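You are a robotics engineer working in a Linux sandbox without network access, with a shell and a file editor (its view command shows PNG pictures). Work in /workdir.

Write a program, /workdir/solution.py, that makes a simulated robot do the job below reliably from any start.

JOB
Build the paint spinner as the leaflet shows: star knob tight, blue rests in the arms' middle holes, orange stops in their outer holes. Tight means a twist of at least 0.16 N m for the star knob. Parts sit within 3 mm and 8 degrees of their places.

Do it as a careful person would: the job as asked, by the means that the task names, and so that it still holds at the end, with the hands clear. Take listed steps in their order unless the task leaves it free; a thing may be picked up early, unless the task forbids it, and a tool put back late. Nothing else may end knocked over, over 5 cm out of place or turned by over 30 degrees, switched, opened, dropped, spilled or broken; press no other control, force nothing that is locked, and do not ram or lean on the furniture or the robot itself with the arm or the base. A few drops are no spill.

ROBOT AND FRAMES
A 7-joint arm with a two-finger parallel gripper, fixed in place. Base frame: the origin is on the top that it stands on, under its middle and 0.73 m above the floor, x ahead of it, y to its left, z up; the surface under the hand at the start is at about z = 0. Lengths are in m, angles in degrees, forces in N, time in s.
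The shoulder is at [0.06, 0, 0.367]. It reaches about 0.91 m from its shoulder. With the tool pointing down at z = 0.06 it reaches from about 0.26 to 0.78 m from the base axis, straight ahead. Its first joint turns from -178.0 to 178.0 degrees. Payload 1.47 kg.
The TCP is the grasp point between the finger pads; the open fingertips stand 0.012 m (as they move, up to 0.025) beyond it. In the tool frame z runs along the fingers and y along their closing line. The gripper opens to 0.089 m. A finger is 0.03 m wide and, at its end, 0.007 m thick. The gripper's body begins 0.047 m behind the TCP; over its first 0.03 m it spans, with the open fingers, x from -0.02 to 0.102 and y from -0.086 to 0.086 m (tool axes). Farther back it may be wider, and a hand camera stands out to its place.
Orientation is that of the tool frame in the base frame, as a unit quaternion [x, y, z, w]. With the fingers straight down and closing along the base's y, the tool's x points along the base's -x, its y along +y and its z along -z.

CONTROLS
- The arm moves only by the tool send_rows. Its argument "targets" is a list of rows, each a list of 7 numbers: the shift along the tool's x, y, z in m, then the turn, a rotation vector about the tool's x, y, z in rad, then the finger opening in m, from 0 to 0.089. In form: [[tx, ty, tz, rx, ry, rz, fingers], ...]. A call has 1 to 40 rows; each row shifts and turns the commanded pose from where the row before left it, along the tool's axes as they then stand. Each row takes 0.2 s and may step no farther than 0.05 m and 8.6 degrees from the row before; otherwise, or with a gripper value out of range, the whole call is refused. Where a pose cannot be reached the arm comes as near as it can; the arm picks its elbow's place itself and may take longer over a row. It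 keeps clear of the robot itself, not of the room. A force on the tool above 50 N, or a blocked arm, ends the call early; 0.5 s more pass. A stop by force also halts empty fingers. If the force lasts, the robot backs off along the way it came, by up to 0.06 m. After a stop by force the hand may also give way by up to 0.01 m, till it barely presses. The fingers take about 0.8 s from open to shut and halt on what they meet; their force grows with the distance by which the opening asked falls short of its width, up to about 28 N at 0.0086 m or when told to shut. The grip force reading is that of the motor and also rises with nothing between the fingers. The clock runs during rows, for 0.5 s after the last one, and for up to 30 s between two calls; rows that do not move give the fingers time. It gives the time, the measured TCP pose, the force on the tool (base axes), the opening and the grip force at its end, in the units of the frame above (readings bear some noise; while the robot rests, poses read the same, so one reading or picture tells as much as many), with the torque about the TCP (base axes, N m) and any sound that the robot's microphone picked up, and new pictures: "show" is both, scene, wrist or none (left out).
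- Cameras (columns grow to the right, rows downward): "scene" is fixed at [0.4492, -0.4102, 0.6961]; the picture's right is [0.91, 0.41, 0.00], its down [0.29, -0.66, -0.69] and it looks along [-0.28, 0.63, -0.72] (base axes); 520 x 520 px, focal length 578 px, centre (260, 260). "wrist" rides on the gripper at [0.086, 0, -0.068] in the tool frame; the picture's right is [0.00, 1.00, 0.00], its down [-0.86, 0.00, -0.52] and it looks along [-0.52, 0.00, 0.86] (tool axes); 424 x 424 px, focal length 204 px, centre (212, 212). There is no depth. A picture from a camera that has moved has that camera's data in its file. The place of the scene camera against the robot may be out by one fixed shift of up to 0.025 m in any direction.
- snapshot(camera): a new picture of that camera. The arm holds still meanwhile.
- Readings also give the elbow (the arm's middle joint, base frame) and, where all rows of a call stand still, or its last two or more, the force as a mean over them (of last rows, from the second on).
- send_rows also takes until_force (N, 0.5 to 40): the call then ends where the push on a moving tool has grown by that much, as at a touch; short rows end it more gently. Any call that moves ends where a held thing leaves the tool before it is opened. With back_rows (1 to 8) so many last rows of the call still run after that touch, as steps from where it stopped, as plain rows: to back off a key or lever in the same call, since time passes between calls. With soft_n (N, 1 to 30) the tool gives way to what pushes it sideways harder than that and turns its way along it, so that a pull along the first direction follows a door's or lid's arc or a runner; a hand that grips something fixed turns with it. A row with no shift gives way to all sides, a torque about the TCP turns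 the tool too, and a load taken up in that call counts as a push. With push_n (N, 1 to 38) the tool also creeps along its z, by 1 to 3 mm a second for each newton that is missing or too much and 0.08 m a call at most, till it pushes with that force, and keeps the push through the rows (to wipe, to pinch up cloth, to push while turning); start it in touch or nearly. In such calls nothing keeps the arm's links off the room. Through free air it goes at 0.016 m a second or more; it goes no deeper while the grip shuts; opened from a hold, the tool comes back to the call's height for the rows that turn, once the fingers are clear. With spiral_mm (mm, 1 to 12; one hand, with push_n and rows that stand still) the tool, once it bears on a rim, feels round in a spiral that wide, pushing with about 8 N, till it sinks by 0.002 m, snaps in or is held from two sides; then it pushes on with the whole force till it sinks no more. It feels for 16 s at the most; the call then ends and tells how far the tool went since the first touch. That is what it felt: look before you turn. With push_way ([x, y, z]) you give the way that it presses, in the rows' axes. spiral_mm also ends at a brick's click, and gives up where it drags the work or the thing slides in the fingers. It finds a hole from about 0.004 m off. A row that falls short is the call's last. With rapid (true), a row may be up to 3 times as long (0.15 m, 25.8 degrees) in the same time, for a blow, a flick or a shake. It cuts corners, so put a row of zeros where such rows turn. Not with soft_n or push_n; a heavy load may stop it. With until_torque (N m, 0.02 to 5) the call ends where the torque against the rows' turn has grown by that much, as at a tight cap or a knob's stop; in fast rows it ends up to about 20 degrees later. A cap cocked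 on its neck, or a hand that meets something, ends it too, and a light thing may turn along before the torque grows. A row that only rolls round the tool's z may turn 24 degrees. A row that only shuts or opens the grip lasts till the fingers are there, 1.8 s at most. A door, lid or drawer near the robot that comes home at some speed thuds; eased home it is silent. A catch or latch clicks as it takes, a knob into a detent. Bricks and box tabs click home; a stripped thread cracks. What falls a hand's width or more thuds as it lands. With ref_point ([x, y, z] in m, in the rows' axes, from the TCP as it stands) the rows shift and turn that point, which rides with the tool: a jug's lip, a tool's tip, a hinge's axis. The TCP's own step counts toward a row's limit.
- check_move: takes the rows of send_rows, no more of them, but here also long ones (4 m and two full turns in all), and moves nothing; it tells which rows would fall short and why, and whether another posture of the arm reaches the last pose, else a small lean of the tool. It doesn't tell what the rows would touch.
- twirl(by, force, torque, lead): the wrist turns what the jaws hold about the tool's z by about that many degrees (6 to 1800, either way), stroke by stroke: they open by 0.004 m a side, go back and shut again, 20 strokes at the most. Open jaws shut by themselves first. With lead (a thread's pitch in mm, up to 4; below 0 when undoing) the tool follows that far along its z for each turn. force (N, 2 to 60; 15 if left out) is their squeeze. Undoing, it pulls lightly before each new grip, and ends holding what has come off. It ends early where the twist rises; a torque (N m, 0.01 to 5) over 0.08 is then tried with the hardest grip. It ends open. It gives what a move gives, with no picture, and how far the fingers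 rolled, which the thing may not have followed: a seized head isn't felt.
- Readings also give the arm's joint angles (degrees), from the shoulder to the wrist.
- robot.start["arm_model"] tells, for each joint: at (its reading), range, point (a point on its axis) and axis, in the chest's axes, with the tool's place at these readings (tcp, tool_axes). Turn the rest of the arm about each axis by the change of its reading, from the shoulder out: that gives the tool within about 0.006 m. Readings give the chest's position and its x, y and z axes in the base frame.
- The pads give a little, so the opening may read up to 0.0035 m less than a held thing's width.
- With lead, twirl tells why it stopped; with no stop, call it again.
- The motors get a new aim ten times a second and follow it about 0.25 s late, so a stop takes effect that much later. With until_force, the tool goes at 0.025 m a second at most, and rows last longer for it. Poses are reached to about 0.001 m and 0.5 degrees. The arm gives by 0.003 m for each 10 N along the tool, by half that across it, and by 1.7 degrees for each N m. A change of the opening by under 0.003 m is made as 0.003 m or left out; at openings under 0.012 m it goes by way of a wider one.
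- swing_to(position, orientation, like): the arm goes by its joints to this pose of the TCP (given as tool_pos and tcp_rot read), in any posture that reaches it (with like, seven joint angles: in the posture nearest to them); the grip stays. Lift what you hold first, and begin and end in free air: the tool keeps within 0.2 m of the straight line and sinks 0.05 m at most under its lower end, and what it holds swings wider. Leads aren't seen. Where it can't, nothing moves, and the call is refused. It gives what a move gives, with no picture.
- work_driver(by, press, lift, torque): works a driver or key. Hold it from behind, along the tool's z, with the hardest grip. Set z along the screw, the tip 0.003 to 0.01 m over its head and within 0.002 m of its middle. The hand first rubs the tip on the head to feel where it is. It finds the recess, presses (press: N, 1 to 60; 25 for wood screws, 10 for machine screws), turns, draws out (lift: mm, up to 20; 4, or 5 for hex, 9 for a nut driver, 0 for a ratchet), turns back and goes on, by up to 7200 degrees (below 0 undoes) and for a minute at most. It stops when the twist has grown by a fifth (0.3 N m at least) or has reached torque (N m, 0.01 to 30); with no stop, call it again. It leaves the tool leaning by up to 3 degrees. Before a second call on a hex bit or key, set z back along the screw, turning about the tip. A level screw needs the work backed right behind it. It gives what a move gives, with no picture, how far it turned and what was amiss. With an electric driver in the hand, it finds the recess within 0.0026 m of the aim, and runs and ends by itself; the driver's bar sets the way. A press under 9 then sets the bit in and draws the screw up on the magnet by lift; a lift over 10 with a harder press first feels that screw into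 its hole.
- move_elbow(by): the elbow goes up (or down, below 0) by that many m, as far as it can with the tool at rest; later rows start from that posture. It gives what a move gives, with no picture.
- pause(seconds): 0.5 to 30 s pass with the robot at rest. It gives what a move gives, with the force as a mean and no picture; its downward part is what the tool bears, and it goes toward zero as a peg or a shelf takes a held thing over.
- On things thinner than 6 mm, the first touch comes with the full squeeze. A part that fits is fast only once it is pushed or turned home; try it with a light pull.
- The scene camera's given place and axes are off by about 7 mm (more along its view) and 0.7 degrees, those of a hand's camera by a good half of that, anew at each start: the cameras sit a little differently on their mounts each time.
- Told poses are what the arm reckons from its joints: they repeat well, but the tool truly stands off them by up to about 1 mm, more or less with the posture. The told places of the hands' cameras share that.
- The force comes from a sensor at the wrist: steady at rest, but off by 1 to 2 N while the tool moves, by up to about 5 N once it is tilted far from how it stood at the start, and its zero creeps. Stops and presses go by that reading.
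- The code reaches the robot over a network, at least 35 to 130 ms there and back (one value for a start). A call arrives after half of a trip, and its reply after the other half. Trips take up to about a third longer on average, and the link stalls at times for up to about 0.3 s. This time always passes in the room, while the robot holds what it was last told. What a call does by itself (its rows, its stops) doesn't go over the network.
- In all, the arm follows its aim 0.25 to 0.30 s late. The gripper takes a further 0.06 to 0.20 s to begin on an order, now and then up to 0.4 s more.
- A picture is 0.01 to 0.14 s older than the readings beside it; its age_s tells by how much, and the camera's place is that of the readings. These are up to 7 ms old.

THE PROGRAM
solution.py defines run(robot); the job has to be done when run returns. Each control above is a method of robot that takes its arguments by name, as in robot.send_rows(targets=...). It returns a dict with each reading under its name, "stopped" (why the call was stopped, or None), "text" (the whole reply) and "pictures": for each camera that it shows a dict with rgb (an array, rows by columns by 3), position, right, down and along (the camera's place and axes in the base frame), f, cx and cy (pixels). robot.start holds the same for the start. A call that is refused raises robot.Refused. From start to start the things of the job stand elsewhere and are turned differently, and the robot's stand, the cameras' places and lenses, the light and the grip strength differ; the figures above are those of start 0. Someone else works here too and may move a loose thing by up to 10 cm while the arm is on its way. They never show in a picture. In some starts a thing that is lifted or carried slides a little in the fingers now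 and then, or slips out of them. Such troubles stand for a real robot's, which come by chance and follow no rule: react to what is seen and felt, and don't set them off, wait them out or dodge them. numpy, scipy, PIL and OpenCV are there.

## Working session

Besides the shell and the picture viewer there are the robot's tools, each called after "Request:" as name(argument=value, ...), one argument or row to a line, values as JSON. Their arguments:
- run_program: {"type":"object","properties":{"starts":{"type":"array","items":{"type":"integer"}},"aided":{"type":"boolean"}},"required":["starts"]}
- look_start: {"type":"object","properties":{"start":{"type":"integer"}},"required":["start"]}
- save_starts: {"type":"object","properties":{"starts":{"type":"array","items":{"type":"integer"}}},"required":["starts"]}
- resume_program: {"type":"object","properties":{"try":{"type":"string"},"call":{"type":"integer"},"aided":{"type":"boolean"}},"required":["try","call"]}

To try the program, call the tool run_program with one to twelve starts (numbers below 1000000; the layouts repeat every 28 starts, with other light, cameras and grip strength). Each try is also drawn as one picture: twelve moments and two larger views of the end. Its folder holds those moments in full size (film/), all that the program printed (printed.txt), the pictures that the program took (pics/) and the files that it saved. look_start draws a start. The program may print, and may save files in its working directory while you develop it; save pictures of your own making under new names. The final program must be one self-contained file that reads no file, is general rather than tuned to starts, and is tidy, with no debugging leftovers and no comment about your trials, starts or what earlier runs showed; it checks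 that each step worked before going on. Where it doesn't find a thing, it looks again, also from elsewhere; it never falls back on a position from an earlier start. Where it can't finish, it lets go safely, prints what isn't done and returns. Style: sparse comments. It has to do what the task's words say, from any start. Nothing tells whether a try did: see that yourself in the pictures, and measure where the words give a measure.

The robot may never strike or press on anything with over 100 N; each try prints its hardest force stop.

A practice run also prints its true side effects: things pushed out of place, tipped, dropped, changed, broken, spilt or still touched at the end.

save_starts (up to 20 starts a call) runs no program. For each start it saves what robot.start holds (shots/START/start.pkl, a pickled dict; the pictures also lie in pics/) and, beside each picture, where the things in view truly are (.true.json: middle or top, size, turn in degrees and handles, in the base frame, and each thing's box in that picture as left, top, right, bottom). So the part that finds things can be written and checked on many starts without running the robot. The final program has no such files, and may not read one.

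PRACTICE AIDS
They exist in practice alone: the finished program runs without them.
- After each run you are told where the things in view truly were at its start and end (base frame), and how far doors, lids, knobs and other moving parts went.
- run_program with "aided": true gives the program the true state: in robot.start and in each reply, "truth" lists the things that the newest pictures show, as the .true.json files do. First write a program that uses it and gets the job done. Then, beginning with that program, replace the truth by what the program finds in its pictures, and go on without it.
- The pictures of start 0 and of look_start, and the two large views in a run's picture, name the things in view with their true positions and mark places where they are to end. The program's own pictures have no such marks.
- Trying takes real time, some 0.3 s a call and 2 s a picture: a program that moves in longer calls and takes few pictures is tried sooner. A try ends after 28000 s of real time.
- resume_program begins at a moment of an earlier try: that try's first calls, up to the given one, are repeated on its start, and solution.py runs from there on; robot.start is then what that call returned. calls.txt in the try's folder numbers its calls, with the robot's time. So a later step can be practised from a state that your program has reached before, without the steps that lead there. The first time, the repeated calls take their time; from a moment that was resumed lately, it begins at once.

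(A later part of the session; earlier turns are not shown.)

```bash
cd /workdir; cat src/h_build.py
```

```text
# ---------------------------------------------------------------- building

ORDER = (BEARING, HUB, ARM, KNOB, REST, STOP)
PEG_HOLE = {REST: HOLES[1], STOP: HOLES[2]}
ARM_TOP, SEATED = 0.072, 0.0022


def entry_of(shape):
    """The height of a part's underside where it meets the stud or its hole."""
    return ARM_TOP if shape in PEG_HOLE else STUD_TOP


def underside(shape, T):
    return carry(T, np.array([0 * Z, Z * shape.height]))[:, 2].min()


def holes_in(arm, shape):
    """The poses of a peg in the two holes that an arm has for it."""
    up = arm.T if arm.T[2, 2] > 0 else arm.T @ pose(2 * ARM.middle, X * np.pi)
    return up @ SPINS[::12] @ pose((PEG_HOLE[shape], 0, ARM.height - PIN))


class Builder(Bench):
    def __init__(self, robot):
        super().__init__(robot)
        self.cross = 0.0
        self.stocked = self.tight = False

    def due(self):
        return next((shape for shape in ORDER if len(self.mounted(shape)) < STOCK[shape]), None)

    def seats(self, shape):
        """The poses in which the next part of a shape may be mounted, what it then rides on, and a cost for each."""
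        centre = self.foot.T[:3, 3] + Z * SEAT[shape]
        if shape in PEG_HOLE:
            poses, bases = [], []
            for arm in self.mounted(ARM):
                for T in holes_in(arm, shape):
                    hole = T[:3, 3] + PIN * T[:3, 2]
                    if all(norm((peg.middle - hole)[:2]) > 0.012 for peg in self.mounted(shape)):
                        poses += list(pose((*hole[:2], centre[2]), Z * bearing_of(T[:3, 0])) @ SPINS[::2])
                        bases += [arm] * len(SPINS[::2])
            return np.array(poses), bases, np.resize(np.abs(SPINS[::2, 1, 0]), len(poses))
        if shape is ARM:
            hub, first = self.mounted(HUB)[0], self.mounted(ARM)
            poses = pose(centre, Z * bearing_of((first or [hub])[0].T[:3, 0])) @ SPINS[::6]
            poses = poses[1::2] @ pose(2 * ARM.middle, X * np.pi) if first else poses
            return poses, [hub] * len(poses), np.zeros(len(poses))
        poses = pose(centre, Z * self.cross) @ SPINS[::6 if shape is HUB else 1]
        return poses, [self.foot] * len(poses), np.zeros(len(poses))

    def seat_access(self, thing, grips, least=0.0012):
        shape = thing.shape
        places, _, costs = self.seats(shape)
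        slack = 0.002 if shape in PEG_HOLE else 0
        rise = entry_of(shape) + 0.025 - SEAT[shape] - slack
        access = Access(WIDTH[shape], shifted(places, Z * slack), grips, self.room(thing), rise, costs, least)
        access.cost += 10 * ramp(-access.tools[..., 2, 0], 0.5, 0.9)
        if shape is KNOB:
            access.cost[:, (grips[:, 2, 2] > -np.cos(rad(5))) | (np.abs(grips[:, 0, 3]) > 0.0035)] = np.inf
        return access

    def pick_access(self, thing, grips):
        on_spinner = underside(thing.shape, thing.T) > 0.02 and norm((thing.middle - self.foot.middle)[:2]) < 0.13
        rise = max(0.02, on_spinner * (entry_of(thing.shape) + 0.012 - underside(thing.shape, thing.T)))
        places, costs = alike(thing.shape, thing.T), 0
        if thing.shape is ARM:  # the closing fingers roll it into line
            rolls = np.repeat(rad([0, 8, -8, 16, -16]), 2)
            places = np.tile(places, (5, 1, 1)) @ pose(ARM.middle, np.outer(rolls, X)) @ pose(-ARM.middle)
            costs = 5 * np.abs(rolls)
        return Access(WIDTH[thing.shape], places, grips, self.room(thing), rise, costs)

    def free_spots(self, thing):
        """A few roomy places on the table, among the things that stand on it, or on the parts board."""
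        corners = np.concatenate([carry(t.T, t.shape.points) for t in self.things if t.shape in GROUNDED])
        hull = cv2.convexHull(np.float32(corners[:, :2]))
        spots = grid(np.arange(-0.3, 0.8, 0.02), np.arange(-0.8, 0.8, 0.02), [0]).T
        spots = spots[[cv2.pointPolygonTest(hull, (x, y), True) > 0.03 for x, y, _ in spots]]
        boards = self.all(PARTS_BOARD)
        gaps = np.min([solid.distance(spots + Z * z) for solid in STAND + self.room(thing, *boards) for z in (0.01, 0.06)], 0)
        for board in boards:
            outside = (np.abs(board.solids[0].local(spots)) - board.solids[0].half)[:, :2].max(1)
            spots[outside < 0, 2], gaps = PARTS_BOARD.height, np.minimum(gaps, np.abs(outside) + 0.02 * (outside < 0))
        merit = np.minimum(gaps, 0.09) - 0.25 * np.abs(norm(spots - SHOULDER) - 0.45) - (gaps < 0.045)
        chosen = []
        for spot in spots[np.argsort(-merit)[:(merit > -0.5).sum()]]:
            if len(chosen) < 3 and all(norm(spot - other) > 0.09 for other in chosen):
                chosen.append(spot)
        return chosen

    def resting_places(self, thing):
        """Groups of alike poses in which a thing may be put down, and a cost for each group."""
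        shape = thing.shape
        if shape is ARM:
            return [(alike(shape, thing.home), 0)]
        ways = [(np.eye(4), 3 * (shape in PEG_HOLE))]
        if shape is not BEARING:
            ways += [(turn @ spin(Y, rad(tilt)), 0) for turn in SPINS[::3] for tilt in ((75, 100) if shape is KNOB else (90,))]
        groups = []
        for spot, (way, cost) in itertools.product(self.free_spots(thing), ways):
            T = way @ pose(-shape.middle)
            poses = alike(shape, shifted(T, spot - Z * carry(T, shape.points)[:, 2].min()))
            groups.append((poses[::1 if shape is HUB else 2 if way[2, 2] > 0.5 else 12], cost))
        return groups

    def rest_access(self, thing, groups, grips, least=0.0012):
        if not groups:
            raise Trouble(f"no room to put the {thing.shape.name} down")
        places, costs = zip(*[(T, cost) for poses, cost in groups for T in poses])
        return Access(WIDTH[thing.shape], shifted(np.array(places), Z * 0.002), grips, self.room(thing), 0.025, costs, least)

    def approach(self, access, choose):
        """Travels to the start of the cheapest way in that the arm can follow; returns its (place, grip)."""
        for _ in range(8):
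            grip = choose()
            if grip is None:
                break
            i = access.best(grip)
            if not self.held:
                self.arm.fingers(access.opening[i])
            if self.arm.travel(access.q[i]) and self.arm.can_follow(way_out(access.tools[i], access.rise)[0], access.tools[i]):
                return i
            access.cost[norm(access.q - access.q[i]) < 0.15] = np.inf
        return None

    def leave(self, rise):
        lifted, away = way_out(self.arm.T, rise)
        self.arm.go(lifted, 0.008)
        self.arm.go(away)

    def grasp(self, thing, access, choose):
        """Closes the fingers on a thing; returns the chosen (place, grip)."""
        i = self.approach(access, choose)
        if i is None:
            raise Trouble(f"no way to take the {thing.shape.name}")
        before = thing.T
        self.confirm(thing)
        change = thing.T @ inverse(before)
        tool = change @ access.tools[i]
        self.retreat = way_out(tool, access.rise)[0]
        if self.arm.feel(self.retreat, 0.005, 8) or self.arm.feel(shifted(tool, Z * 0.004), 0.004, 6):
            raise Trouble(f"the fingers met something on their way to the {thing.shape.name}")
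        self.arm.settle(shifted(tool, Z * 0.004), 0.0006)
        if self.arm.feel(tool, 0.002, 5):
            self.arm.line(shifted(self.arm.T, Z * 0.001))
        self.arm.fingers(0)
        if abs(self.arm.opening - access.width) > 0.0045:
            self.arm.fingers(access.opening[i])
            raise Trouble(f"the fingers missed the {thing.shape.name}")
        drift = (inverse(self.arm.T) @ tool)[:3, 3] * (1, 0, 1)
        self.grip = pose(drift) @ inverse(access.tools[i]) @ access.places[i[0]]
        return i

    def pick(self, thing, access, choose):
        if underside(thing.shape, thing.T) < 0.03:
            thing.home = thing.T
        _, grip = self.grasp(thing, access, choose)
        if thing.shape is KNOB and norm(thing.T[:3, 3] - self.foot.T[:3, 3] - Z * (SEAT[KNOB] + 0.005)) < 0.008:
            self.unscrew()
        self.held, self.arm.load = thing, carry_balls(self.grip, thing.shape.balls)
        self.leave(access.rise)
        self.retreat = None
        return grip

    def release(self, rise):
        thing, self.held = self.held, None
        thing.T, self.arm.load = self.arm.T @ self.grip, self.arm.load[:0]
        self.arm.fingers(max(self.arm.order, self.arm.opening + 0.008))
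        self.leave(rise)
        self.retreat = None

    def holding(self):
        """Whether the thing that was picked is still between the fingers; if not, it is looked for anew."""
        if self.held and self.arm.opening < 0.4 * WIDTH[self.held.shape]:
            self.held, self.arm.load, self.stocked = None, self.arm.load[:0], False
        return bool(self.held)

    def measure_grip(self, view):
        """Fits the held thing's pose in the hand, allowing for its having slid or swung."""
        if not self.holding():
            raise Moved("the part slipped out of the fingers")
        shape, blockers, tool = self.held.shape, self.blockers(self.held), view.tool
        pad = pose(Z * (fingertip(self.arm.opening) - 0.006))
        turns = rad([0, 15, 30, 45] if shape is KNOB else [0])
        x, z, pitch, turn = grid((0, -0.005, 0.005), (0, -0.004, 0.004, 0.009), rad([0, -8, 8, -18, 18, -32, 32]), turns)
        slipped = tool @ pad @ pose(np.c_[x, 0 * x, z], np.outer(pitch, Y)) @ inverse(pad) @ self.grip @ spin(Z, turn)
        spread = (0.004, 0.04, 0.004) if shape is ARM else (0.03, 0.04, 0.04)
        poses = refine(shape, slipped, [view], blockers, stiffness((0.0015, 0.0008, 0.0012), spread, tool), (5, 4, 3, 2, 2))
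        scores = judge(shape, poses, [view], blockers)[0]
        best = np.argmax(scores - 0.08 * np.any([x, z, pitch], 0))
        if scores[best] > 0.18:
            self.grip, self.held.T = inverse(tool) @ poses[best], poses[best]
            self.arm.load = carry_balls(self.grip, shape.balls)

    def put_down(self, groups):
        thing = self.held
        access = self.rest_access(thing, groups, self.grip[None], -0.001)
        i = self.approach(access, lambda: cheapest(0, access))
        if i is None:
            raise Trouble(f"no way to put the {thing.shape.name} down")
        self.retreat = way_out(access.tools[i], access.rise)[0]
        if not self.arm.feel(self.retreat, 0.005, 4) and not self.arm.feel(shifted(access.tools[i], Z * 0.005), 0.003, 3):
            self.arm.feel(shifted(access.tools[i], -Z * 0.006), 0.001, 2)
        self.release(access.rise)

    def regrasp(self, thing, grips, costs, pick, seat):
        """Puts a thing down in the pose from which the fewest and easiest grips lead to its seat."""
        groups = self.resting_places(thing)
        rest = self.rest_access(thing, groups, grips)
        for end in (pick, seat, rest):
            end.check(np.flatnonzero(~end.checked))
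        ends = np.cumsum([len(poses) for poses, _ in groups])
        there = np.array([cost.min(0) for cost in np.split(rest.cost, ends[:-1])])
        onward = (there + costs + seat.cost.min(0)).min(1)
        for _ in range(2):
            onward = np.minimum(onward, 5 + (there + costs + (there + onward[:, None]).min(0)).min(1))
        options = there + onward[:, None]
        grip = self.pick(thing, pick, lambda: cheapest(costs + options.min(0), pick))
        self.measure_grip(self.view())
        self.put_down([(poses, cost) for (poses, _), cost in zip(groups, options[:, grip]) if np.isfinite(cost)])

    def fetch(self, thing):
        """Picks a part up with a grip in which it can be mounted."""
        grips, costs = holds_on(thing.shape)
        for _ in range(4):
            self.locate(thing)
            if thing.shape is ARM and (thing.T[2, 2] < 0) != bool(self.mounted(ARM)):
                raise Trouble("this arm lies the other way up")
            pick, seat = self.pick_access(thing, grips), self.seat_access(thing, grips)
            if cheapest(costs, pick, seat) is not None:
                return self.pick(thing, pick, lambda: cheapest(costs, pick, seat))
            self.regrasp(thing, grips, costs, pick, seat)
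        raise Trouble(f"no grip serves to mount the {thing.shape.name}")

    def hover(self):
        """Brings the held part over a seat and measures both; returns the seat's number."""
        for _ in range(4):
            access = self.seat_access(self.held, self.grip[None], -0.0005)
            i = self.approach(access, lambda: cheapest(0, access))
            if i is None:
                break
            self.retreat = None
            if not self.arm.feel(way_out(access.tools[i], access.rise)[0], 0.005, 5):
                view, before = self.view(), self.seats(self.held.shape)[0][i[0]]
                self.measure_grip(view)
                if self.follow_spinner([view], 0.0015):
                    tool = self.seats(self.held.shape)[0][i[0]] @ inverse(self.grip)
                    if self.arm.miss(shifted(tool, Z * access.rise)) < 0.009:
                        return i[0]
                    continue
            self.arm.go(shifted(self.arm.T, Z * 0.04))
            self.measure_spinner()
        raise Trouble(f"no way to bring the {self.held.shape.name} to its seat")

    def height_over(self, seat):
        return ((self.arm.T @ self.grip)[2, 3] - seat[2, 3])

    def lower(self, seat, offset):
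        """Lowers the held part onto a seat; tells whether it got there."""
        shape, arm = self.held.shape, self.arm
        tool, entry = shifted(seat, offset) @ inverse(self.grip), entry_of(shape) - SEAT[shape]
        self.retreat = shifted(tool, Z * (entry + 0.025))
        above = shifted(tool, Z * (entry + (0.007 if shape in PEG_HOLE else 0.004)))
        if arm.feel(above, 0.004, 4):
            return False
        arm.settle(above, 0.0003)
        if shape is KNOB:
            if arm.feel(tool, 0.001, 3) and entry - 0.003 < self.height_over(seat) < entry + 0.002:
                arm.send([[0, 0, 0, 0, 0, 0, arm.order]] * 5, push_n=8, spiral_mm=2, push_way=(-arm.T[2, :3]).tolist())
            return 0.003 < self.height_over(seat) < entry - 0.003
        if shape in PEG_HOLE:
            arm.feel(shifted(tool, -Z * 0.001), 0.0015, 2.5)
            return self.height_over(seat) < 0.0032
        touched = arm.feel(shifted(tool, Z * (entry - 0.016)), 0.0015, 3)
        if touched and self.height_over(seat) > entry - 0.005:
            return False
        for turn in rad([0, 0, 2, -4, 6, -8, 10, -12]):
            if touched:
                arm.robot.pause(seconds=0.5)
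                give = np.clip(np.array(arm.reply["contact_force"]) * (1, 1, 0) * 2e-4, -0.001, 0.001)
                about = pose(seat[:3, 3], Z * turn * (shape is ARM)) @ pose(-seat[:3, 3])
                arm.line(shifted(about @ arm.T, give + Z * 0.002))
            touched = arm.feel(shifted(arm.T, -Z * max(0, self.height_over(seat) - 0.004)), 0.003, 4) \
                or arm.feel(shifted(arm.T, -Z * (self.height_over(seat) + 0.001)), 0.0015, 3)
            if self.height_over(seat) < 0.003:
                return True
        return False

    def tighten(self):
        for _ in range(6):
            reply = self.arm.note(self.robot.twirl(by=720, lead=1.25, torque=0.25))
            self.arm.order = self.arm.opening
            if reply["stopped"]:
                return "rose to the torque" in reply["stopped"]
        return False

    def unscrew(self):
        self.tight = False
        for _ in range(6):
            self.arm.note(self.robot.twirl(by=-720, lead=-1.25, force=28))
            if self.arm.opening < WIDTH[KNOB] + 0.0035:
                return self.arm.fingers(0)
            self.arm.order = self.arm.opening
        raise Trouble("the star knob does not come off")

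    def find_on_seat(self, thing, seat, views, turns=(0,)):
        """Measures how high a part sits over its seat; None if it is not there at all."""
        shape, blockers = thing.shape, self.blockers(thing)
        rises = np.arange(0, entry_of(shape) - SEAT[shape] + 0.003, 0.0045 if shape is ARM else 0.003)
        rise, turn = grid(rises, rad(range(0, 60, 12) if shape is KNOB else turns))
        starts = nudged(shape, seat, np.outer(rise, np.eye(6)[2]) + np.outer(turn, np.eye(6)[5]))
        poses = refine(shape, starts, views, blockers, stiffness((0.0008, 0.0008, 0.0015), (0.02, 0.02, 0.1)), (4, 3, 2, 2))
        scores, merits = judge(shape, poses, views, blockers)
        best = np.argmax(np.where(merits > merits.max() - 40, scores - 0.05 * (rise > 0), -1))
        if scores[best] > 0.28:
            thing.T = poses[best]
            return thing.T[2, 3] - seat[2, 3]
        return None

    def seat_of(self, thing, base):
        """Where a part that was let go over its base belongs, as the base now stands."""
        shape = thing.shape
        if shape in PEG_HOLE:
            return min(holes_in(base, shape), key=lambda T: norm(T[:3, 3] - thing.middle))
        T = levelled(shape, thing.T)
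        return shifted(T, self.foot.T[:3, 3] + Z * SEAT[shape] + shape.middle - carry(T, shape.middle[None])[0])

    def sits(self, thing, base, views):
        height = self.find_on_seat(thing, self.seat_of(thing, base), views)
        return height is not None and abs(height) < SEATED

    def mount_part(self, thing):
        shape = thing.shape
        self.fetch(thing)
        for along, across in ((0, 0), (0, 0), (1, 0), (-1, 0), (0, 1), (0, -1)):
            i = self.hover()
            seats, bases, _ = self.seats(shape)
            side = unit(self.arm.T[:3, 1] * (1, 1, 0))
            if self.lower(seats[i], 0.0018 * (along * np.cross(side, Z) + across * side)):
                break
            self.back_off()
        else:
            raise Trouble(f"the {shape.name} does not go in")
        if shape is KNOB:
            self.tight = self.tighten()
        self.release(entry_of(shape) + 0.02 - SEAT[shape])
        if shape is KNOB and not self.tight:
            raise Moved("the star knob does not come tight")
        views = [self.view()] if shape in PEG_HOLE else []
        if not (views and self.follow_spinner(views, 0.0015) and self.sits(thing, bases[i], views)):
            if not self.sits(thing, bases[i], self.measure_spinner(thing)):
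                raise Moved(f"the {shape.name} does not sit in its place")
        thing.base = bases[i]

    def spinner_gaps(self, centres, yaws):
        """The room that the finished spinner, and the hand over it, would have with each centre and turn."""
        spoke = np.r_[balls((0.03, 0, 0.066), (0.112, 0, 0.066), 0.017, 5), [[0.11, 0, 0.105, 0.02], [0.1, 0, 0.15, 0.03]]]
        ring = carry_balls(SPINS[::2], np.array([[0.09, 0, 0.19, 0.03]])).reshape(-1, 4)
        outline = np.r_[carry_balls(SPINS[::6], spoke).reshape(-1, 4), ring]
        return clearance(carry_balls(pose(centres, np.outer(yaws, Z)), outline), STAND + self.leaflet + self.cloths, 0.04)

    def sites(self):
        """Shifts of the foot, each with its best turn of the cross, best first."""
        here, rotor = self.foot.T[:3, 3] * (1, 1, 0), self.mounted(ARM) or self.mounted(HUB)
        far, way = np.c_[[0, 0], grid(np.r_[np.arange(0.016, 0.05, 0.0075), np.arange(0.06, 0.17, 0.015)], rad(np.arange(0, 360, 15)))]
        shifts = far[:, None] * heading(way)
        loose = [thing for thing in self.things if thing is not self.foot and not thing.base]
        path = np.array([balls(here + Z * 0.005, here + shift + Z * 0.005, FOOT.radius, 6) for shift in shifts])
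        gaps = np.array([clearance(path, [solid]) for solid in solids_of(loose) + self.cloths + self.leaflet + STAND[1:2]])
        squeeze = (np.minimum(0.008, gaps[:, :1]) - gaps).max(0)
        effort = 4 + 20 * far + 300 * np.maximum(squeeze, 0) + 6 * (norm(here + shifts - self.foot.home[:3, 3]) > 0.048)
        effort = np.where(squeeze > 0.006, np.inf, effort * (far > 0))

        yaws = np.array([bearing_of(rotor[0].T[:3, 0])]) if rotor else rad(np.arange(0, 90, 5))
        centres, turns = np.repeat(here + shifts, len(yaws), 0), np.tile(yaws, len(shifts))
        gaps = self.spinner_gaps(centres, turns)
        cost = 40 * ramp(gaps, 0.004, -0.02) + 9 * ramp(gaps, 0.018, 0.002) ** 2 + ramp(gaps, 0.04, 0)
        tips = centres[:, None] + HOLES[2] * heading(turns[:, None] + np.arange(4) * np.pi / 2)
        cost += 8 * ramp(norm(tips - SHOULDER).min(1), 0.24, 0.1) ** 2 + 10 * ramp(norm(tips - SHOULDER).max(1), 0.68, 0.78)
        for thing in loose:
            if thing.shape in (KNOB, REST, STOP):
                cost += 4 * ramp(norm((tips - thing.middle)[..., :2]).min(1), 0.07, 0.02) ** 2
        cost = cost.reshape(len(shifts), len(yaws)) + effort[:, None]
        return [(shifts[i], yaws[cost[i].argmin()]) for i in np.argsort(cost.min(1))]

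    def make_room(self):
        """Slides the foot if the arms would not have room where it stands."""
        for _ in range(3):
            if self.sites()[0][0].any():
                self.measure_spinner()
            for shift, self.cross in self.sites():
                if not shift.any():
                    return
                if self.slide_foot(shift):
                    break

    def slide_foot(self, shift):
        """Drags the foot by its spindle; tells whether there was a grip for that."""
        foot = self.foot
        top = max([0.04] + [SEAT[thing.shape] + thing.shape.height for thing in self.mounted(BEARING, HUB, ARM)])
        width, band = (WIDTH[KNOB], (0.086, 0.095)) if self.mounted(KNOB) else (WIDTH[FOOT], (top, STUD_TOP))
        grips, costs = round_holds(width, band, (band[0] + 0.008, band[1] - 0.005), bearing_of(shift) + rad([45, 90, 135, -45, -90, -135]))
        costs = costs + 3 * np.abs(grips[:, 0, :3] @ unit(shift))
        grips, solids = grips @ pose(-foot.T[:3, 3]) @ foot.T, self.room(foot, *self.mounted())
        riders = solids_of(self.mounted(), *self.mounted(KNOB)) + foot.solids[:2]
        ends = [Access(width, shifted(foot.T, by)[None], grips, solids + [solid.moved(pose(by)) for solid in riders],
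                       STUD_TOP + 0.02 - band[0]) for by in (0 * shift, shift)]
        if cheapest(costs, *ends) is None:
            return False
        self.grasp(foot, ends[0], lambda: cheapest(costs, *ends))
        start = self.arm.T
        bearing_weight = {"push_n": 13, "push_way": start[2, :3].tolist()}
        self.arm.send([[0, 0, 0, 0, 0, 0, 0]] * 4, **bearing_weight)
        self.arm.feel(shifted(self.arm.T, shift), 0.002, 35, **bearing_weight)
        self.arm.fingers(width + 0.018)
        self.move(foot, shifted(foot.T, (self.arm.T - start)[:3, 3] * (1, 1, 0)))
        self.leave(ends[0].rise)
        self.retreat = None
        self.measure_spinner()
        return True

    def back_off(self):
        """Leaves a tight place straight upward."""
        if self.retreat is not None and self.retreat[2, 3] > self.arm.T[2, 3]:
            self.arm.line(shifted(self.arm.T, Z * (self.retreat[2, 3] - self.arm.T[2, 3])), 0.008)
        self.retreat = None

    def recover(self):
        """Ends with the hand empty and in free air."""
        self.back_off()
        self.arm.note(self.robot.pause(seconds=1))
        if self.holding():
            self.put_down(self.resting_places(self.held))

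    def next_part(self, shape):
        loose = [thing for thing in self.all(shape) if not thing.base]
        if not loose:
            raise Moved(f"a {shape.name} is missing")
        if shape is ARM:
            return min(loose, key=lambda thing: thing.tries + 1.5 * ((thing.T[2, 2] < 0) != bool(self.mounted(ARM))))
        return min(loose, key=lambda thing: (thing.tries, round(thing.T[2, 2], 1), -norm(thing.middle - self.foot.middle)))

    def inspect(self):
        """Looks the spinner over from all sides to see what is on it."""
        views = self.measure_spinner()
        views += self.look_round(self.foot, 2, 0.24, views)
        self.follow_spinner(views, 0.0015)
        if self.mounted(KNOB):
            self.count_pegs(views)
        else:
            self.check_spindle(views)

    def count_pegs(self, views):
        for shape, arm in itertools.product(PEG_HOLE, self.mounted(ARM)):
            for T in holes_in(arm, shape):
                peg = Thing(shape, T)
                there = [thing for thing in self.all(shape) if norm(thing.middle - peg.middle) < 0.012]
                self.things = [thing for thing in self.things if thing not in there]
                if self.sits(peg, arm, views):
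                    peg.base, there = arm, [peg]
                elif self.bears_out(peg, T, views, 0.25) is not None:
                    there = [thing for thing in there if not thing.base]
                self.things += there

    def check_spindle(self, views):
        """Sees whether the part that is due has got onto the spindle, and whether it sits."""
        shape = self.due()
        seats, bases, _ = self.seats(shape)
        part = Thing(shape, seats[0])
        self.things = [thing for thing in self.things
                       if thing.base or thing.shape is not shape or norm((thing.middle - part.middle)[:2]) > 0.012]
        turns = {HUB: range(0, 90, 15), ARM: range(-60, 61, 6) if self.mounted(ARM) else range(0, 180, 6)}.get(shape, [0])
        height = self.find_on_seat(part, part.T, views, turns)
        if height is not None:
            part.base = bases[0] if abs(height) < SEATED and (shape is not KNOB or self.tight) else None
            self.things.append(part)

    def take_stock(self):
        """Looks the table over, and finds all that is not where it was known to be."""
        if not self.surveys:
            self.arm.line(shifted(self.arm.T, Z * max(0, 0.37 - self.arm.T[2, 3])))
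        views = self.survey()
        if self.calibrated:
            self.forget_moved(views)
            self.inspect()
        else:
            self.learn_room(views)
        self.find_things(STOCK, views)
        self.stocked = True

    def step(self):
        """Does the next thing that is due; tells whether the job is done."""
        if not self.stocked:
            self.take_stock()
        shape = self.due()
        if shape is None:
            self.inspect()
            return self.due() is None
        if shape is not KNOB:
            self.make_room()
        thing = self.next_part(shape)
        thing.tries += 1
        self.mount_part(thing)
        return False

    def build(self):
        self.retreat, troubles = None, 0
        while troubles < 30:
            try:
                if self.held or self.retreat is not None:
                    self.recover()
                if self.step():
                    break
            except (Trouble, self.robot.Refused) as trouble:
                print(f"Trying again: {trouble}")
                self.stocked &= not isinstance(trouble, Moved)
                troubles += 1
        self.finish()

    def finish(self):
        try:
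            self.recover()
        except (Trouble, self.robot.Refused):
            self.arm.feel(shifted(self.arm.T, -Z * self.arm.T[2, 3]), 0.003, 3)
            self.arm.fingers(self.arm.opening + 0.01)
        self.arm.line(shifted(self.arm.T, Z * max(0, 0.25 - self.arm.T[2, 3])))
        missing = [f"{STOCK[shape] - len(self.mounted(shape))} {shape.name}" for shape in ORDER
                   if len(self.mounted(shape)) < STOCK[shape]]
        print(f"Not mounted: {', '.join(missing)}." if missing else "The paint spinner is built.")


def run(robot):
    Builder(robot).build()
```

```bash
cd /workdir; cat dev/hook.py dev/rlib.py dev/vlib.py dev/lg.sh dev/mk.sh; ls runs | tail -20
```

```text
# ================================================================ development only
import pickle, time, copy, os
np.set_printoptions(precision=1, suppress=True, linewidth=200)
KIND={'spinner foot':FOOT,'thrust bearing':BEARING,'spinner hub':HUB,'spinner arm':ARM,'star knob':KNOB,'blue canvas rest':REST,'orange canvas stop':STOP,'spinner parts board':PARTS_BOARD,'peg board':PEG_BOARD}
SHAPES={s.name:s for s in KIND.values()}
Shape.__reduce__=lambda s:(SHAPES.get,(s.name,))
_print=print; LOG=None
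def note(*a): QUIET or _print(*a,file=LOG,flush=True)
QUIET=False
def print(*a,**k):
    _print(*a,flush=True)
    if LOG: note('>>>',*a)
class Proxy:
    def __init__(s,robot):
        s.r=robot; s.start=robot.start; s.Refused=robot.Refused; s.n=0; s.log=[]; s.truth=robot.start.get('truth') or []; s.t=0
    def __getattr__(s,name):
        f=getattr(s.r,name)
        def call(**k):
            s.n+=1
            try: r=f(**k)
            except s.Refused as e:
                note('   REFUSED',s.n,name,str(e)[:150]); s.log.append((name,k,str(e))); raise
            if name=='snapshot': s.truth=r.get('truth') or []
            s.t=r.get('time_s',s.t)
            keep=dict(r)
            if r.get('pictures'): keep['pictures']={c:{**p,'rgb':cv2.imencode('.png',p['rgb'])[1]} for c,p in r['pictures'].items()}
            s.log.append((name,k,keep))
            if r.get('stopped') and (VERBOSE or 'changed by as much' not in r['stopped']): note('   stop',s.n,name,r['stopped'][:50],r.get('contact_force'),r.get('tool_pos'))
            if name=='twirl': note('   twirl',r['tool_pos'],r['width'],r['text'].split('chest axes')[1].split('\n',1)[-1].replace('\n','; ')[:200])
            return r
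        return call
VERBOSE=False
def err(b,th,T=None):
    T=th.T if T is None else T
    m=carry(T,th.shape.middle[None])[0]
    c=[t for t in b.robot.truth if KIND.get(t['name']) is th.shape]
    if not c: return f'at {m*1000} tilt {np.degrees(tilt_of(T)):.0f}'
    t=min(c,key=lambda t:norm(np.array(t['centre'])-m))
    out=f"err {(m-t['centre'])*1000} tilt {np.degrees(tilt_of(T)):.0f}/{t['tilt']}"
    if th.shape in (ARM,HUB): out+=f" yaw {wrap(np.degrees(bearing_of(T[:3,0]))-t['yaw'],360/th.shape.turns):.1f}"
    return out+f" true {np.array(t['centre'])*1000}"
def say(b,*a): note(f'[{b.robot.n} {b.robot.t:.0f}s]',*a)
def after(cls,name,tell):
    f=getattr(cls,name)
    def g(self,*a,**k):
        r=f(self,*a,**k); tell(self,r,*a,**k); return r
    setattr(cls,name,g)
def hold_text(b):
    T=b.arm.T; g=b.grip
    return f"tool az {np.degrees(bearing_of(T[:3,0])):.0f} lean {np.degrees(np.arcsin(T[2,0])):.0f} side {np.degrees(np.arcsin(T[2,1])):.0f} grip {g[:3,3]*1000} pitch {np.degrees(np.arctan2(g[0,2],-g[2,2])):.1f} w {b.arm.opening}"
after(Builder,'take_stock',lambda b,r:say(b,'stock',{s.name[:6]:len(b.all(s)) for s in STOCK if len(b.all(s))!=STOCK[s]},'leaflet',len(b.leaflet),'cloths',len(b.cloths)))
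after(Bench,'learn_camera',lambda b,r,*a:say(b,'camera',(inverse(CAMERA)@b.mount)[:3,3]*1000,np.degrees(turn_of(inverse(CAMERA)@b.mount))))
after(Bench,'identify',lambda b,r,th,v:say(b,' identify',th.shape.name,len(v),f'{r[1]:.2f}',err(b,th,r[0])))
after(Bench,'confirm',lambda b,r,th:say(b,' confirm',err(b,th)))
after(Bench,'follow_spinner',lambda b,r,v,s:say(b,' spinner',len(v),r,'|'.join(err(b,t).split(' true')[0] for t in [b.foot]+(b.mounted(ARM) or b.mounted(HUB)))))
after(Builder,'grasp',lambda b,r,th,*a:say(b,' grasp',th.shape.name,hold_text(b)))
after(Builder,'measure_grip',lambda b,r,v:say(b,' in hand',f'{agreement(b.held.shape,b.held.T,[v],b.blockers(b.held)):.2f}',err(b,b.held).split(' true')[0],hold_text(b)))
after(Builder,'lower',lambda b,r,seat,off:say(b,' lower',r,f'{b.height_over(seat)*1000:.1f}',b.arm.reply['contact_force'],off*1000))
after(Builder,'find_on_seat',lambda b,r,th,seat,v,*a:(r is not None or th in b.things) and say(b,' seat',th.shape.name,None if r is None else round(r*1000,1),f'{agreement(th.shape,th.T,v,b.blockers(th)):.2f}',err(b,th)))
after(Builder,'slide_foot',lambda b,r,s:r and say(b,' slid',s*1000,round(np.degrees(b.cross)),err(b,b.foot)))
after(Builder,'inspect',lambda b,r:say(b,'inspected',len(b.mounted(REST)),len(b.mounted(STOP))))
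after(Builder,'put_down',lambda b,r,*a:say(b,' put down',hold_text(b)))
after(Builder,'mount_part',lambda b,r,th:say(b,'MOUNTED',th.shape.name))
STATE=('mount','balance','things','leaflet','cloths','held','grip','surveys','cross','calibrated','stocked','tight')
STATES={}
_step=Builder.step
def step(b):
    STATES[b.robot.n]=pickle.dumps({k:(None if getattr(b,k) is UNSEEN else [(t.shape.name,t.T,b.things.index(t.base) if t.base else None,t.home,t.tries) for t in b.things] if k=='things' else [(s.T,s.half,s.round) for s in getattr(b,k)] if k in('leaflet','cloths') else getattr(b,k)) for k in STATE if k!='held'})
    if b.robot.n>STOP_AT: raise KeyboardInterrupt
    return _step(b)
Builder.step=step
def restore(b,blob):
    d=pickle.loads(blob); b.calibrated=d.get('surveyed',False)
    for k,v in d.items():
        if k=='things':
            b.things=[Thing(SHAPES[n],T) for n,T,*_ in v]
            for t,(n,T,base,home,tries) in zip(b.things,v): t.base,t.home,t.tries=None if base is None else b.things[base],home,tries
        elif k in('leaflet','cloths'): setattr(b,k,UNSEEN if v is None else [Solid(*s) for s in v])
        else: setattr(b,k,v)
RESUME=TWEAK=None; STOP_AT=1000
def run(robot):
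    global LOG; LOG=open('log.txt','w')
    p=Proxy(robot)
    if RESUME:
        old=pickle.load(open(f'/workdir/runs/{RESUME[0]}/rec.pkl','rb'))
        last=[r for n,k,r in old['log'][:RESUME[1]] if isinstance(r,dict) and 'tool_pos' in r][-1]
        p.start={**last,'pictures':old['start']['pictures']}; p.n=RESUME[1]; p.log=old['log'][:p.n]
    b=Builder(p)
    if RESUME: restore(b,old['states'][RESUME[1]]); b.arm.order=b.arm.opening
    if TWEAK: TWEAK(b)
    try: b.build()
    except KeyboardInterrupt: pass
    finally:
        pickle.dump(dict(start=dict(p.start),log=p.log,states=STATES),open('rec.pkl','wb'))
        print('END calls',p.n,'pictures',sum(n=='snapshot' for n,_,_ in p.log))
_seen=set(); _say=print
def print(*a,**k):
    if a and a[0] in _seen: return note('>>>',*a)
    _seen.add(a[0] if a else 0); _say(*a)
exec(open('dev/vlib.py').read())
_tp=true_pose
exec(compile(open('dev/hook.py').read(),'dev/hook.py','exec'))
class Rec:
    def __init__(s,name):
        d=pickle.load(open(f'runs/{name}/rec.pkl','rb')); s.log,s.states,s.start=d['log'],d['states'],d['start']
    def reply(s,n):
        r=s.log[n-1][2]
        if isinstance(r,dict) and r.get('pictures'): r={**r,'pictures':{c:{**p,'rgb':cv2.imdecode(p['rgb'],1)} for c,p in r['pictures'].items()}}
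        return r
    def last(s,n): return ([s.start]+[r for _,_,r in s.log[:n] if isinstance(r,dict) and 'tool_pos' in r])[-1]
    def snaps(s,a=0,b=None): return [i+1 for i,(n,_,_) in enumerate(s.log) if n=='snapshot' and a<=i+1<=(b or 1e9)]
    def bench(s,n):
        """builder in the state of the last step at or before call n, with a robot that replays from there"""
        k=max(k for k in s.states if k<=n); rec=s
        class Robot:
            class Refused(Exception): pass
            start={**s.last(k),'pictures':s.start['pictures']}; n=k
            def __getattr__(r,name):
                def call(**kw):
                    r.n+=1
                    if r.n>len(rec.log) or rec.log[r.n-1][0]!=name: print('diverged',r.n,name); raise KeyboardInterrupt
                    if isinstance(rec.log[r.n-1][2],str): raise r.Refused(rec.log[r.n-1][2])
                    return rec.reply(r.n)
                return call
        p=Proxy(Robot()); p.n=k; b=Builder(p); restore(b,s.states[k]); return b
    def view(s,n,b):
        l=s.last(n); return View(s.reply(n)['pictures']['wrist'],pose(l['tool_pos'],Rotation.from_quat(l['tcp_rot']).as_rotvec()),l['width'],b.mount,b.balance)
    def truth(s,n,shape,near):
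        return _tp(min((t for t in s.log[n-1][2]['truth'] if KIND.get(t['name']) is shape),key=lambda t:norm(np.array(t['centre'])-near)))
import glob,pickle,time,sys,os,warnings
for _f in sorted(glob.glob('src/*.py')): exec(compile(open(_f).read(),_f,'exec'))
from PIL import Image, ImageDraw
np.set_printoptions(precision=2,suppress=True,linewidth=200)
MOUNTS=pickle.load(open('dev/mounts_c.pkl','rb')) if os.path.exists('dev/mounts_c.pkl') else {}
SETS=sorted(glob.glob('runs/00[89]_start*/data.pkl'),key=lambda f:int(f.split('start')[1].split('/')[0]))
def sno(f): return int(f.split('start')[1].split('/')[0])
KIND={'spinner foot':FOOT,'thrust bearing':BEARING,'spinner hub':HUB,'spinner arm':ARM,'star knob':KNOB,'blue canvas rest':REST,'orange canvas stop':STOP,'spinner parts board':PARTS_BOARD,'peg board':PEG_BOARD}
def true_pose(t):
    sh=KIND[t['name']]; yaw=rad(t['yaw']+(90 if 'board' in t['name'] else 30 if 'knob' in t['name'] else 0))
    return pose(t['centre'],Z*yaw)@spin(X,rad(t['tilt']))@pose(-sh.middle)
def load(f,mount=None,bal=None):
    d=pickle.load(open(f,'rb')); m=(MOUNTS.get(f,CAMERA) if mount is None else mount).copy()
    if bal is None: bal=grey_balance([s['pic'] for s in d['shots'][:8]]) if 'grey_balance' in globals() else np.ones(3)
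    for s in d['shots']: s['view']=View(s['pic'],s['T'],s['w'],m,bal)
    d['mount']=m; return d
def overlay(view,items,blockers=(),size=280,half=None,gamma=0.7):
    sh,T=items[0]; c=carry(T,sh.middle[None]); uv=view.pixels(c)[0][0]; z=carry(inverse(view.camera),c)[0,2]
    r=half or max(sh.radius*2,sh.height)*0.8/z*204; k=size/2/r
    A=np.array([[k,0,size/2-k*uv[0]],[0,k,size/2-k*uv[1]]])
    im=cv2.warpAffine(view.fine,A,(size,size),flags=cv2.INTER_CUBIC); im=np.ascontiguousarray((np.clip(im/255,0,1)**gamma*255).astype('u1'))
    for sh,T in items:
        m=Match(sh,T[None],view,list(blockers),2); s=m.support*np.exp(-(m.offset/1.2)**2)
        for p,q in zip(m.uv@A[:,:2].T+A[:,2],s): cv2.circle(im,(int(p[0]*8),int(p[1]*8)),8,(0,255,0) if q>0.3 else (255,0,255),-1,shift=3)
    return im
def sheet(tiles,cols=6,name='pics/m.png'):
    h,w=tiles[0].shape[:2]; W=Image.new('RGB',(w*cols,h*((len(tiles)+cols-1)//cols)))
    for k,t in enumerate(tiles): W.paste(Image.fromarray(t),(k%cols*w,k//cols*h))
    W.save(name)
#!/bin/bash
# lg.sh run from to : log lines between call numbers
awk -v a=$2 -v b=$3 '{ if (match($0,/^\[[0-9]+/)) n=substr($0,2,RLENGTH-1)+0; if (n>=a && n<=b) print }' /workdir/runs/$1/log.txt | sed 's/ \+/ /g; s/tilt 0\/0//g; s/\[ /[/g; s/ \]/]/g; s/Trying again/TA/' | cut -c1-${4:-170} | uniq
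#!/bin/bash
# dev build: mk.sh [extra python line]
cd /workdir; cat src/*.py dev/hook.py > solution.py; echo "$1" >> solution.py; python3 -c "import ast;ast.parse(open('solution.py').read())"
018_start1
018_start2
019_start1
019_start2
020_start0
021_start1
021_start13
021_start14
021_start16
021_start2
021_start23
022_start23
023_start16
023_start19
023_start20
023_start22
023_start3
023_start4
023_start7
023_start9
```

```bash
cd /workdir; wc runs/023_start9/log.txt; ls runs/023_start9; cut -c1-220 runs/023_start9/log.txt | head -150
```

```text
 118 1810 9122 runs/023_start9/log.txt
calls.txt
film
film.png
log.txt
pics
printed.txt
rec.pkl
solution.py
[22 45s]  identify arm 3 0.63 err [-0.4 -0.6 -1. ] tilt 180/180 yaw -0.2 true [ 51. 356.  15.]
[29 56s]  identify arm 3 0.72 err [-0.8 -0.5  0.1] tilt 17/17 yaw 0.6 true [  4. 436.  14.]
[33 63s]  identify foot 2 0.52 err [ 0.4  0.2 -0.2] tilt 0/0 true [226. 184.  43.]
[33 63s] camera [-0.1 -0.8 -6.3] [0.4 0.2 0.1]
[33 63s] stock {} leaflet 3 cloths 6
[37 80s]  spinner 2 True err [ 0.1 -0.3 -0.1] tilt 0/0
[41 84s]  confirm err [-0.1 -0.7  0.1] tilt 0/0 true [226. 184.  43.]
[49 96s]  grasp foot tool az 135 lean -0 side 0 grip [-1.  0. 72.] pitch -0.3 w 0.012
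[58 113s]  spinner 2 True err [-0.1 -0.5  0.3] tilt 0/0
[58 113s]  slid [32.5 32.5  0. ] 60 err [-0.1 -0.5  0.3] tilt 0/0 true [255. 213.  43.]
[62 118s]  identify bearing 2 0.59 err [-0.8 -0.3  0.1] tilt 0/0 true [136. 351.  13.]
[66 123s]  confirm err [-0.7 -0.3 -0.2] tilt 0/0 true [136. 351.  13.]
[70 130s]  grasp bearing tool az 65 lean -0 side 0 grip [ 0.3 -0.  26.2] pitch -0.0 w 0.0341
[76 136s]  in hand 0.68 err [-0.5 -0.5 -0.2] tilt 0/0 tool az 45 lean 0 side -0 grip [-0.4  0.1 26.7] pitch 0.1 w 0.0341
[76 136s]  spinner 1 True err [-0.1 -0.6  0.1] tilt 0/0
[89 156s]  lower True -0.8 [-0.5, -0.5, 0.7] [ 0. -0.  0.]
[96 167s]  spinner 2 True err [-0.4 -0.3  0.5] tilt 0/0
[96 167s]  seat bearing -0.2 0.66 err [-0.   0.2  0.3] tilt 0/0 true [255. 213.  31.]
[96 167s] MOUNTED bearing
[100 173s]  identify hub 2 0.55 err [-0.4 -0.2 -0.4] tilt 0/0 yaw -0.4 true [ 93. 303.  24.]
[104 177s]  confirm err [-0.3  1.1  0.7] tilt 0/0 yaw -0.3 true [ 93. 303.  24.]
[112 188s]  grasp hub tool az 107 lean -0 side -0 grip [ 0.6  0.  25.9] pitch 0.0 w 0.0557
[118 194s]  in hand 0.26 err [ 6.9  4.2 11.6] tilt 11/0 yaw 5.7 tool az 30 lean 0 side -0 grip [ 2.7  0.1 34.3] pitch 11.4 w 0.0552
[118 194s]  spinner 1 True err [-0.4 -0.9  0.2] tilt 0/0
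[122 198s]  in hand 0.63 err [1.  0.7 3. ] tilt 12/12 yaw -0.4 tool az 30 lean 12 side -1 grip [-0.2  0.2 44.4] pitch 0.1 w 0.0552
[122 198s]  spinner 1 True err [0.1 0.2 0.4] tilt 0/0
[126 203s]  in hand 0.65 err [1.  1.2 1.5] tilt 0/1 yaw -0.2 tool az 36 lean 1 side -0 grip [-0.4  0.1 44.6] pitch 0.0 w 0.0552
[126 203s]  spinner 1 True err [-0.3 -0.3 -0.1] tilt 0/0
[133 216s]  lower True 2.1 [1.7, 0.2, -0.2] [ 0. -0.  0.]
[140 225s]  spinner 2 True err [-0.3 -0.5  0.2] tilt 0/0
[140 225s]  seat hub 0.3 0.55 err [-0.2 -0.5 -0.1] tilt 0/0 yaw -0.5 true [255. 213.  52.]
[140 225s] MOUNTED hub
[144 233s]  identify arm 2 0.73 err [ 0.3 -0.6 -0.2] tilt 18/17 yaw 0.5 true [  4. 436.  14.]
[146 235s]  identify arm 3 0.68 err [-0.1 -0.4 -0.6] tilt 16/17 yaw 0.5 true [  4. 436.  14.]
[150 240s]  confirm err [ 0.3 -0.5 -0.5] tilt 16/17 yaw 0.3 true [  4. 436.  14.]
[154 247s]  grasp arm tool az 51 lean 7 side -0 grip [43.5  0.  35.8] pitch 8.0 w 0.0305
   stop 157 swing_to the held thing left the tool; the commanded pose i [0.0, -0.2, -0.1] [0.2118, 0.2392, 0.1802]
>>> Trying again: the arm stopped on its way: the held thing left the tool; the commanded pose is now the measured one
[172 268s]  spinner 7 True err [-0.2 -0.2  0.9] tilt 0/0|err [-0.2 -0.4  0.1] tilt 0/0 yaw -0.4
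[177 278s]  spinner 2 True err [-0.6 -0.4  0.3] tilt 0/0|err [-0.5 -0.1 -0.5] tilt 1/0 yaw -0.3
[181 284s]  spinner 4 True err [-0.3 -0.6  0.9] tilt 0/0|err [-0.2  0.1 -0.5] tilt 1/0 yaw -0.0
[181 284s]  seat arm 2.6 0.40 err [-0.4 -0.7 -0.5] tilt 3/162 yaw -0.1 true [255. 213.  69.]
[181 284s] inspected 0 0
[181 284s] stock {} leaflet 3 cloths 8
[185 295s]  identify arm 2 0.77 err [-0.2 -0.7  0.1] tilt 161/162 yaw 0.1 true [255. 213.  69.]
[187 302s]  identify arm 3 0.75 err [-0.1 -0.4  0.1] tilt 162/162 yaw 0.0 true [255. 213.  69.]
>>> Trying again: this arm lies the other way up
[191 309s]  identify arm 2 0.74 err [-0.2  0.2 -0.3] tilt 180/180 yaw -0.4 true [ 51. 356.  15.]
>>> Trying again: this arm lies the other way up
[195 314s]  identify arm 2 0.73 err [ 0.1  0.1 -0. ] tilt 180/180 yaw -0.3 true [ 51. 356.  15.]
>>> Trying again: this arm lies the other way up
[199 321s]  identify arm 2 0.79 err [-0.1 -0.5 -0.3] tilt 161/162 yaw 0.0 true [255. 213.  69.]
[201 326s]  identify arm 3 0.77 err [-0.2 -0.5 -0.3] tilt 161/162 yaw 0.0 true [255. 213.  69.]
>>> Trying again: this arm lies the other way up
[205 333s]  identify arm 2 0.73 err [-0.1 -0.1  0. ] tilt 180/180 yaw -0.3 true [ 51. 356.  15.]
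>>> Trying again: this arm lies the other way up
[209 341s]  identify arm 2 0.77 err [-0.4 -0.5 -0.1] tilt 161/162 yaw 0.0 true [255. 213.  69.]
[211 347s]  identify arm 3 0.75 err [-0.3 -0.3 -0.1] tilt 162/162 yaw -0.0 true [255. 213.  69.]
>>> Trying again: this arm lies the other way up
[215 355s]  identify arm 2 0.73 err [ 0.1 -0.2  0.4] tilt 180/180 yaw -0.3 true [ 51. 356.  15.]
>>> Trying again: this arm lies the other way up
[219 362s]  identify arm 2 0.77 err [-0.2 -0.3 -0.4] tilt 161/162 yaw -0.1 true [255. 213.  69.]
[221 369s]  identify arm 3 0.76 err [-0.2 -0.2 -0.4] tilt 162/162 yaw 0.0 true [255. 213.  69.]
>>> Trying again: this arm lies the other way up
[225 376s]  identify arm 2 0.74 err [ 0.1  0.  -0.1] tilt 180/180 yaw -0.3 true [ 51. 356.  15.]
>>> Trying again: this arm lies the other way up
[229 383s]  identify arm 2 0.76 err [-0.2 -0.5 -0.4] tilt 161/162 yaw 0.0 true [255. 213.  69.]
[231 389s]  identify arm 3 0.76 err [-0.1 -0.3 -0.3] tilt 162/162 yaw 0.0 true [255. 213.  69.]
>>> Trying again: this arm lies the other way up
[235 397s]  identify arm 2 0.74 err [-0.1 -0.1 -0.1] tilt 180/180 yaw -0.3 true [ 51. 356.  15.]
>>> Trying again: this arm lies the other way up
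[239 405s]  identify arm 2 0.77 err [-0.3 -0.5 -0.7] tilt 162/162 yaw 0.0 true [255. 213.  69.]
[241 411s]  identify arm 3 0.76 err [-0.2 -0.5 -0.6] tilt 162/162 yaw -0.0 true [255. 213.  69.]
>>> Trying again: this arm lies the other way up
[245 418s]  identify arm 2 0.74 err [ 0.2 -0.3 -0.1] tilt 180/180 yaw -0.3 true [ 51. 356.  15.]
>>> Trying again: this arm lies the other way up
[249 425s]  identify arm 2 0.77 err [-0.4 -0.3 -0.5] tilt 162/162 yaw 0.1 true [255. 213.  69.]
[251 432s]  identify arm 3 0.74 err [-0.1 -0.2 -0.3] tilt 162/162 yaw 0.0 true [255. 213.  69.]
>>> Trying again: this arm lies the other way up
[255 439s]  identify arm 2 0.74 err [-0.  -0.1 -0.1] tilt 180/180 yaw -0.4 true [ 51. 356.  15.]
>>> Trying again: this arm lies the other way up
[259 446s]  identify arm 2 0.75 err [-0.2 -0.5 -0.8] tilt 162/162 yaw 0.0 true [255. 213.  69.]
[261 452s]  identify arm 3 0.74 err [-0.2 -0.3 -0.7] tilt 162/162 yaw 0.0 true [255. 213.  69.]
>>> Trying again: this arm lies the other way up
[265 460s]  identify arm 2 0.74 err [ 0.1 -0.2 -0. ] tilt 180/180 yaw -0.4 true [ 51. 356.  15.]
>>> Trying again: this arm lies the other way up
[269 466s]  identify arm 2 0.76 err [-0.4 -0.5 -0.5] tilt 162/162 yaw 0.0 true [255. 213.  69.]
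[271 473s]  identify arm 3 0.76 err [-0.3 -0.4 -0.4] tilt 162/162 yaw -0.0 true [255. 213.  69.]
>>> Trying again: this arm lies the other way up
[275 480s]  identify arm 2 0.74 err [ 0.1 -0.3 -0.2] tilt 180/180 yaw -0.4 true [ 51. 356.  15.]
>>> Trying again: this arm lies the other way up
[279 487s]  identify arm 2 0.76 err [-0.1 -0.5 -0.5] tilt 162/162 yaw 0.0 true [255. 213.  69.]
[281 494s]  identify arm 3 0.77 err [-0.1 -0.5 -0.4] tilt 162/162 yaw 0.0 true [255. 213.  69.]
>>> Trying again: this arm lies the other way up
[285 501s]  identify arm 2 0.74 err [-0.2 -0.2 -0.2] tilt 180/180 yaw -0.4 true [ 51. 356.  15.]
>>> Trying again: this arm lies the other way up
[289 508s]  identify arm 2 0.75 err [-0.4 -0.5 -0.7] tilt 161/162 yaw 0.0 true [255. 213.  69.]
[291 514s]  identify arm 3 0.74 err [-0.2 -0.4 -0.5] tilt 162/162 yaw -0.1 true [255. 213.  69.]
>>> Trying again: this arm lies the other way up
[295 522s]  identify arm 2 0.74 err [-0.1 -0.2 -0.1] tilt 180/180 yaw -0.4 true [ 51. 356.  15.]
>>> Trying again: this arm lies the other way up
[299 528s]  identify arm 2 0.76 err [-0.1 -0.3  0.1] tilt 161/162 yaw 0.0 true [255. 213.  69.]
[301 535s]  identify arm 3 0.76 err [ 0.1 -0.4  0.1] tilt 162/162 yaw 0.1 true [255. 213.  69.]
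>>> Trying again: this arm lies the other way up
[305 543s]  identify arm 2 0.74 err [ 0.3 -0.1  0.2] tilt 180/180 yaw -0.4 true [ 51. 356.  15.]
>>> Trying again: this arm lies the other way up
[309 549s]  identify arm 2 0.76 err [-0.3 -0.4 -0.7] tilt 162/162 yaw 0.1 true [255. 213.  69.]
[311 556s]  identify arm 3 0.73 err [-0.2 -0.1 -0.4] tilt 162/162 yaw -0.0 true [255. 213.  69.]
>>> Trying again: this arm lies the other way up
[315 563s]  identify arm 2 0.73 err [-0.1 -0.1  0. ] tilt 180/180 yaw -0.4 true [ 51. 356.  15.]
>>> Trying again: this arm lies the other way up
[319 571s]  identify arm 2 0.76 err [-0.3 -0.5 -0.5] tilt 161/162 yaw 0.0 true [255. 213.  69.]
[321 577s]  identify arm 3 0.76 err [-0.4 -0.4 -0.4] tilt 162/162 yaw -0.0 true [255. 213.  69.]
>>> Trying again: this arm lies the other way up
[325 585s]  identify arm 2 0.74 err [ 0.  -0.2 -0. ] tilt 180/180 yaw -0.4 true [ 51. 356.  15.]
>>> Trying again: this arm lies the other way up
>>> Not mounted: 2 arm, 1 star knob, 4 blue rest, 4 orange stop.
>>> END calls 327 pictures 121
```

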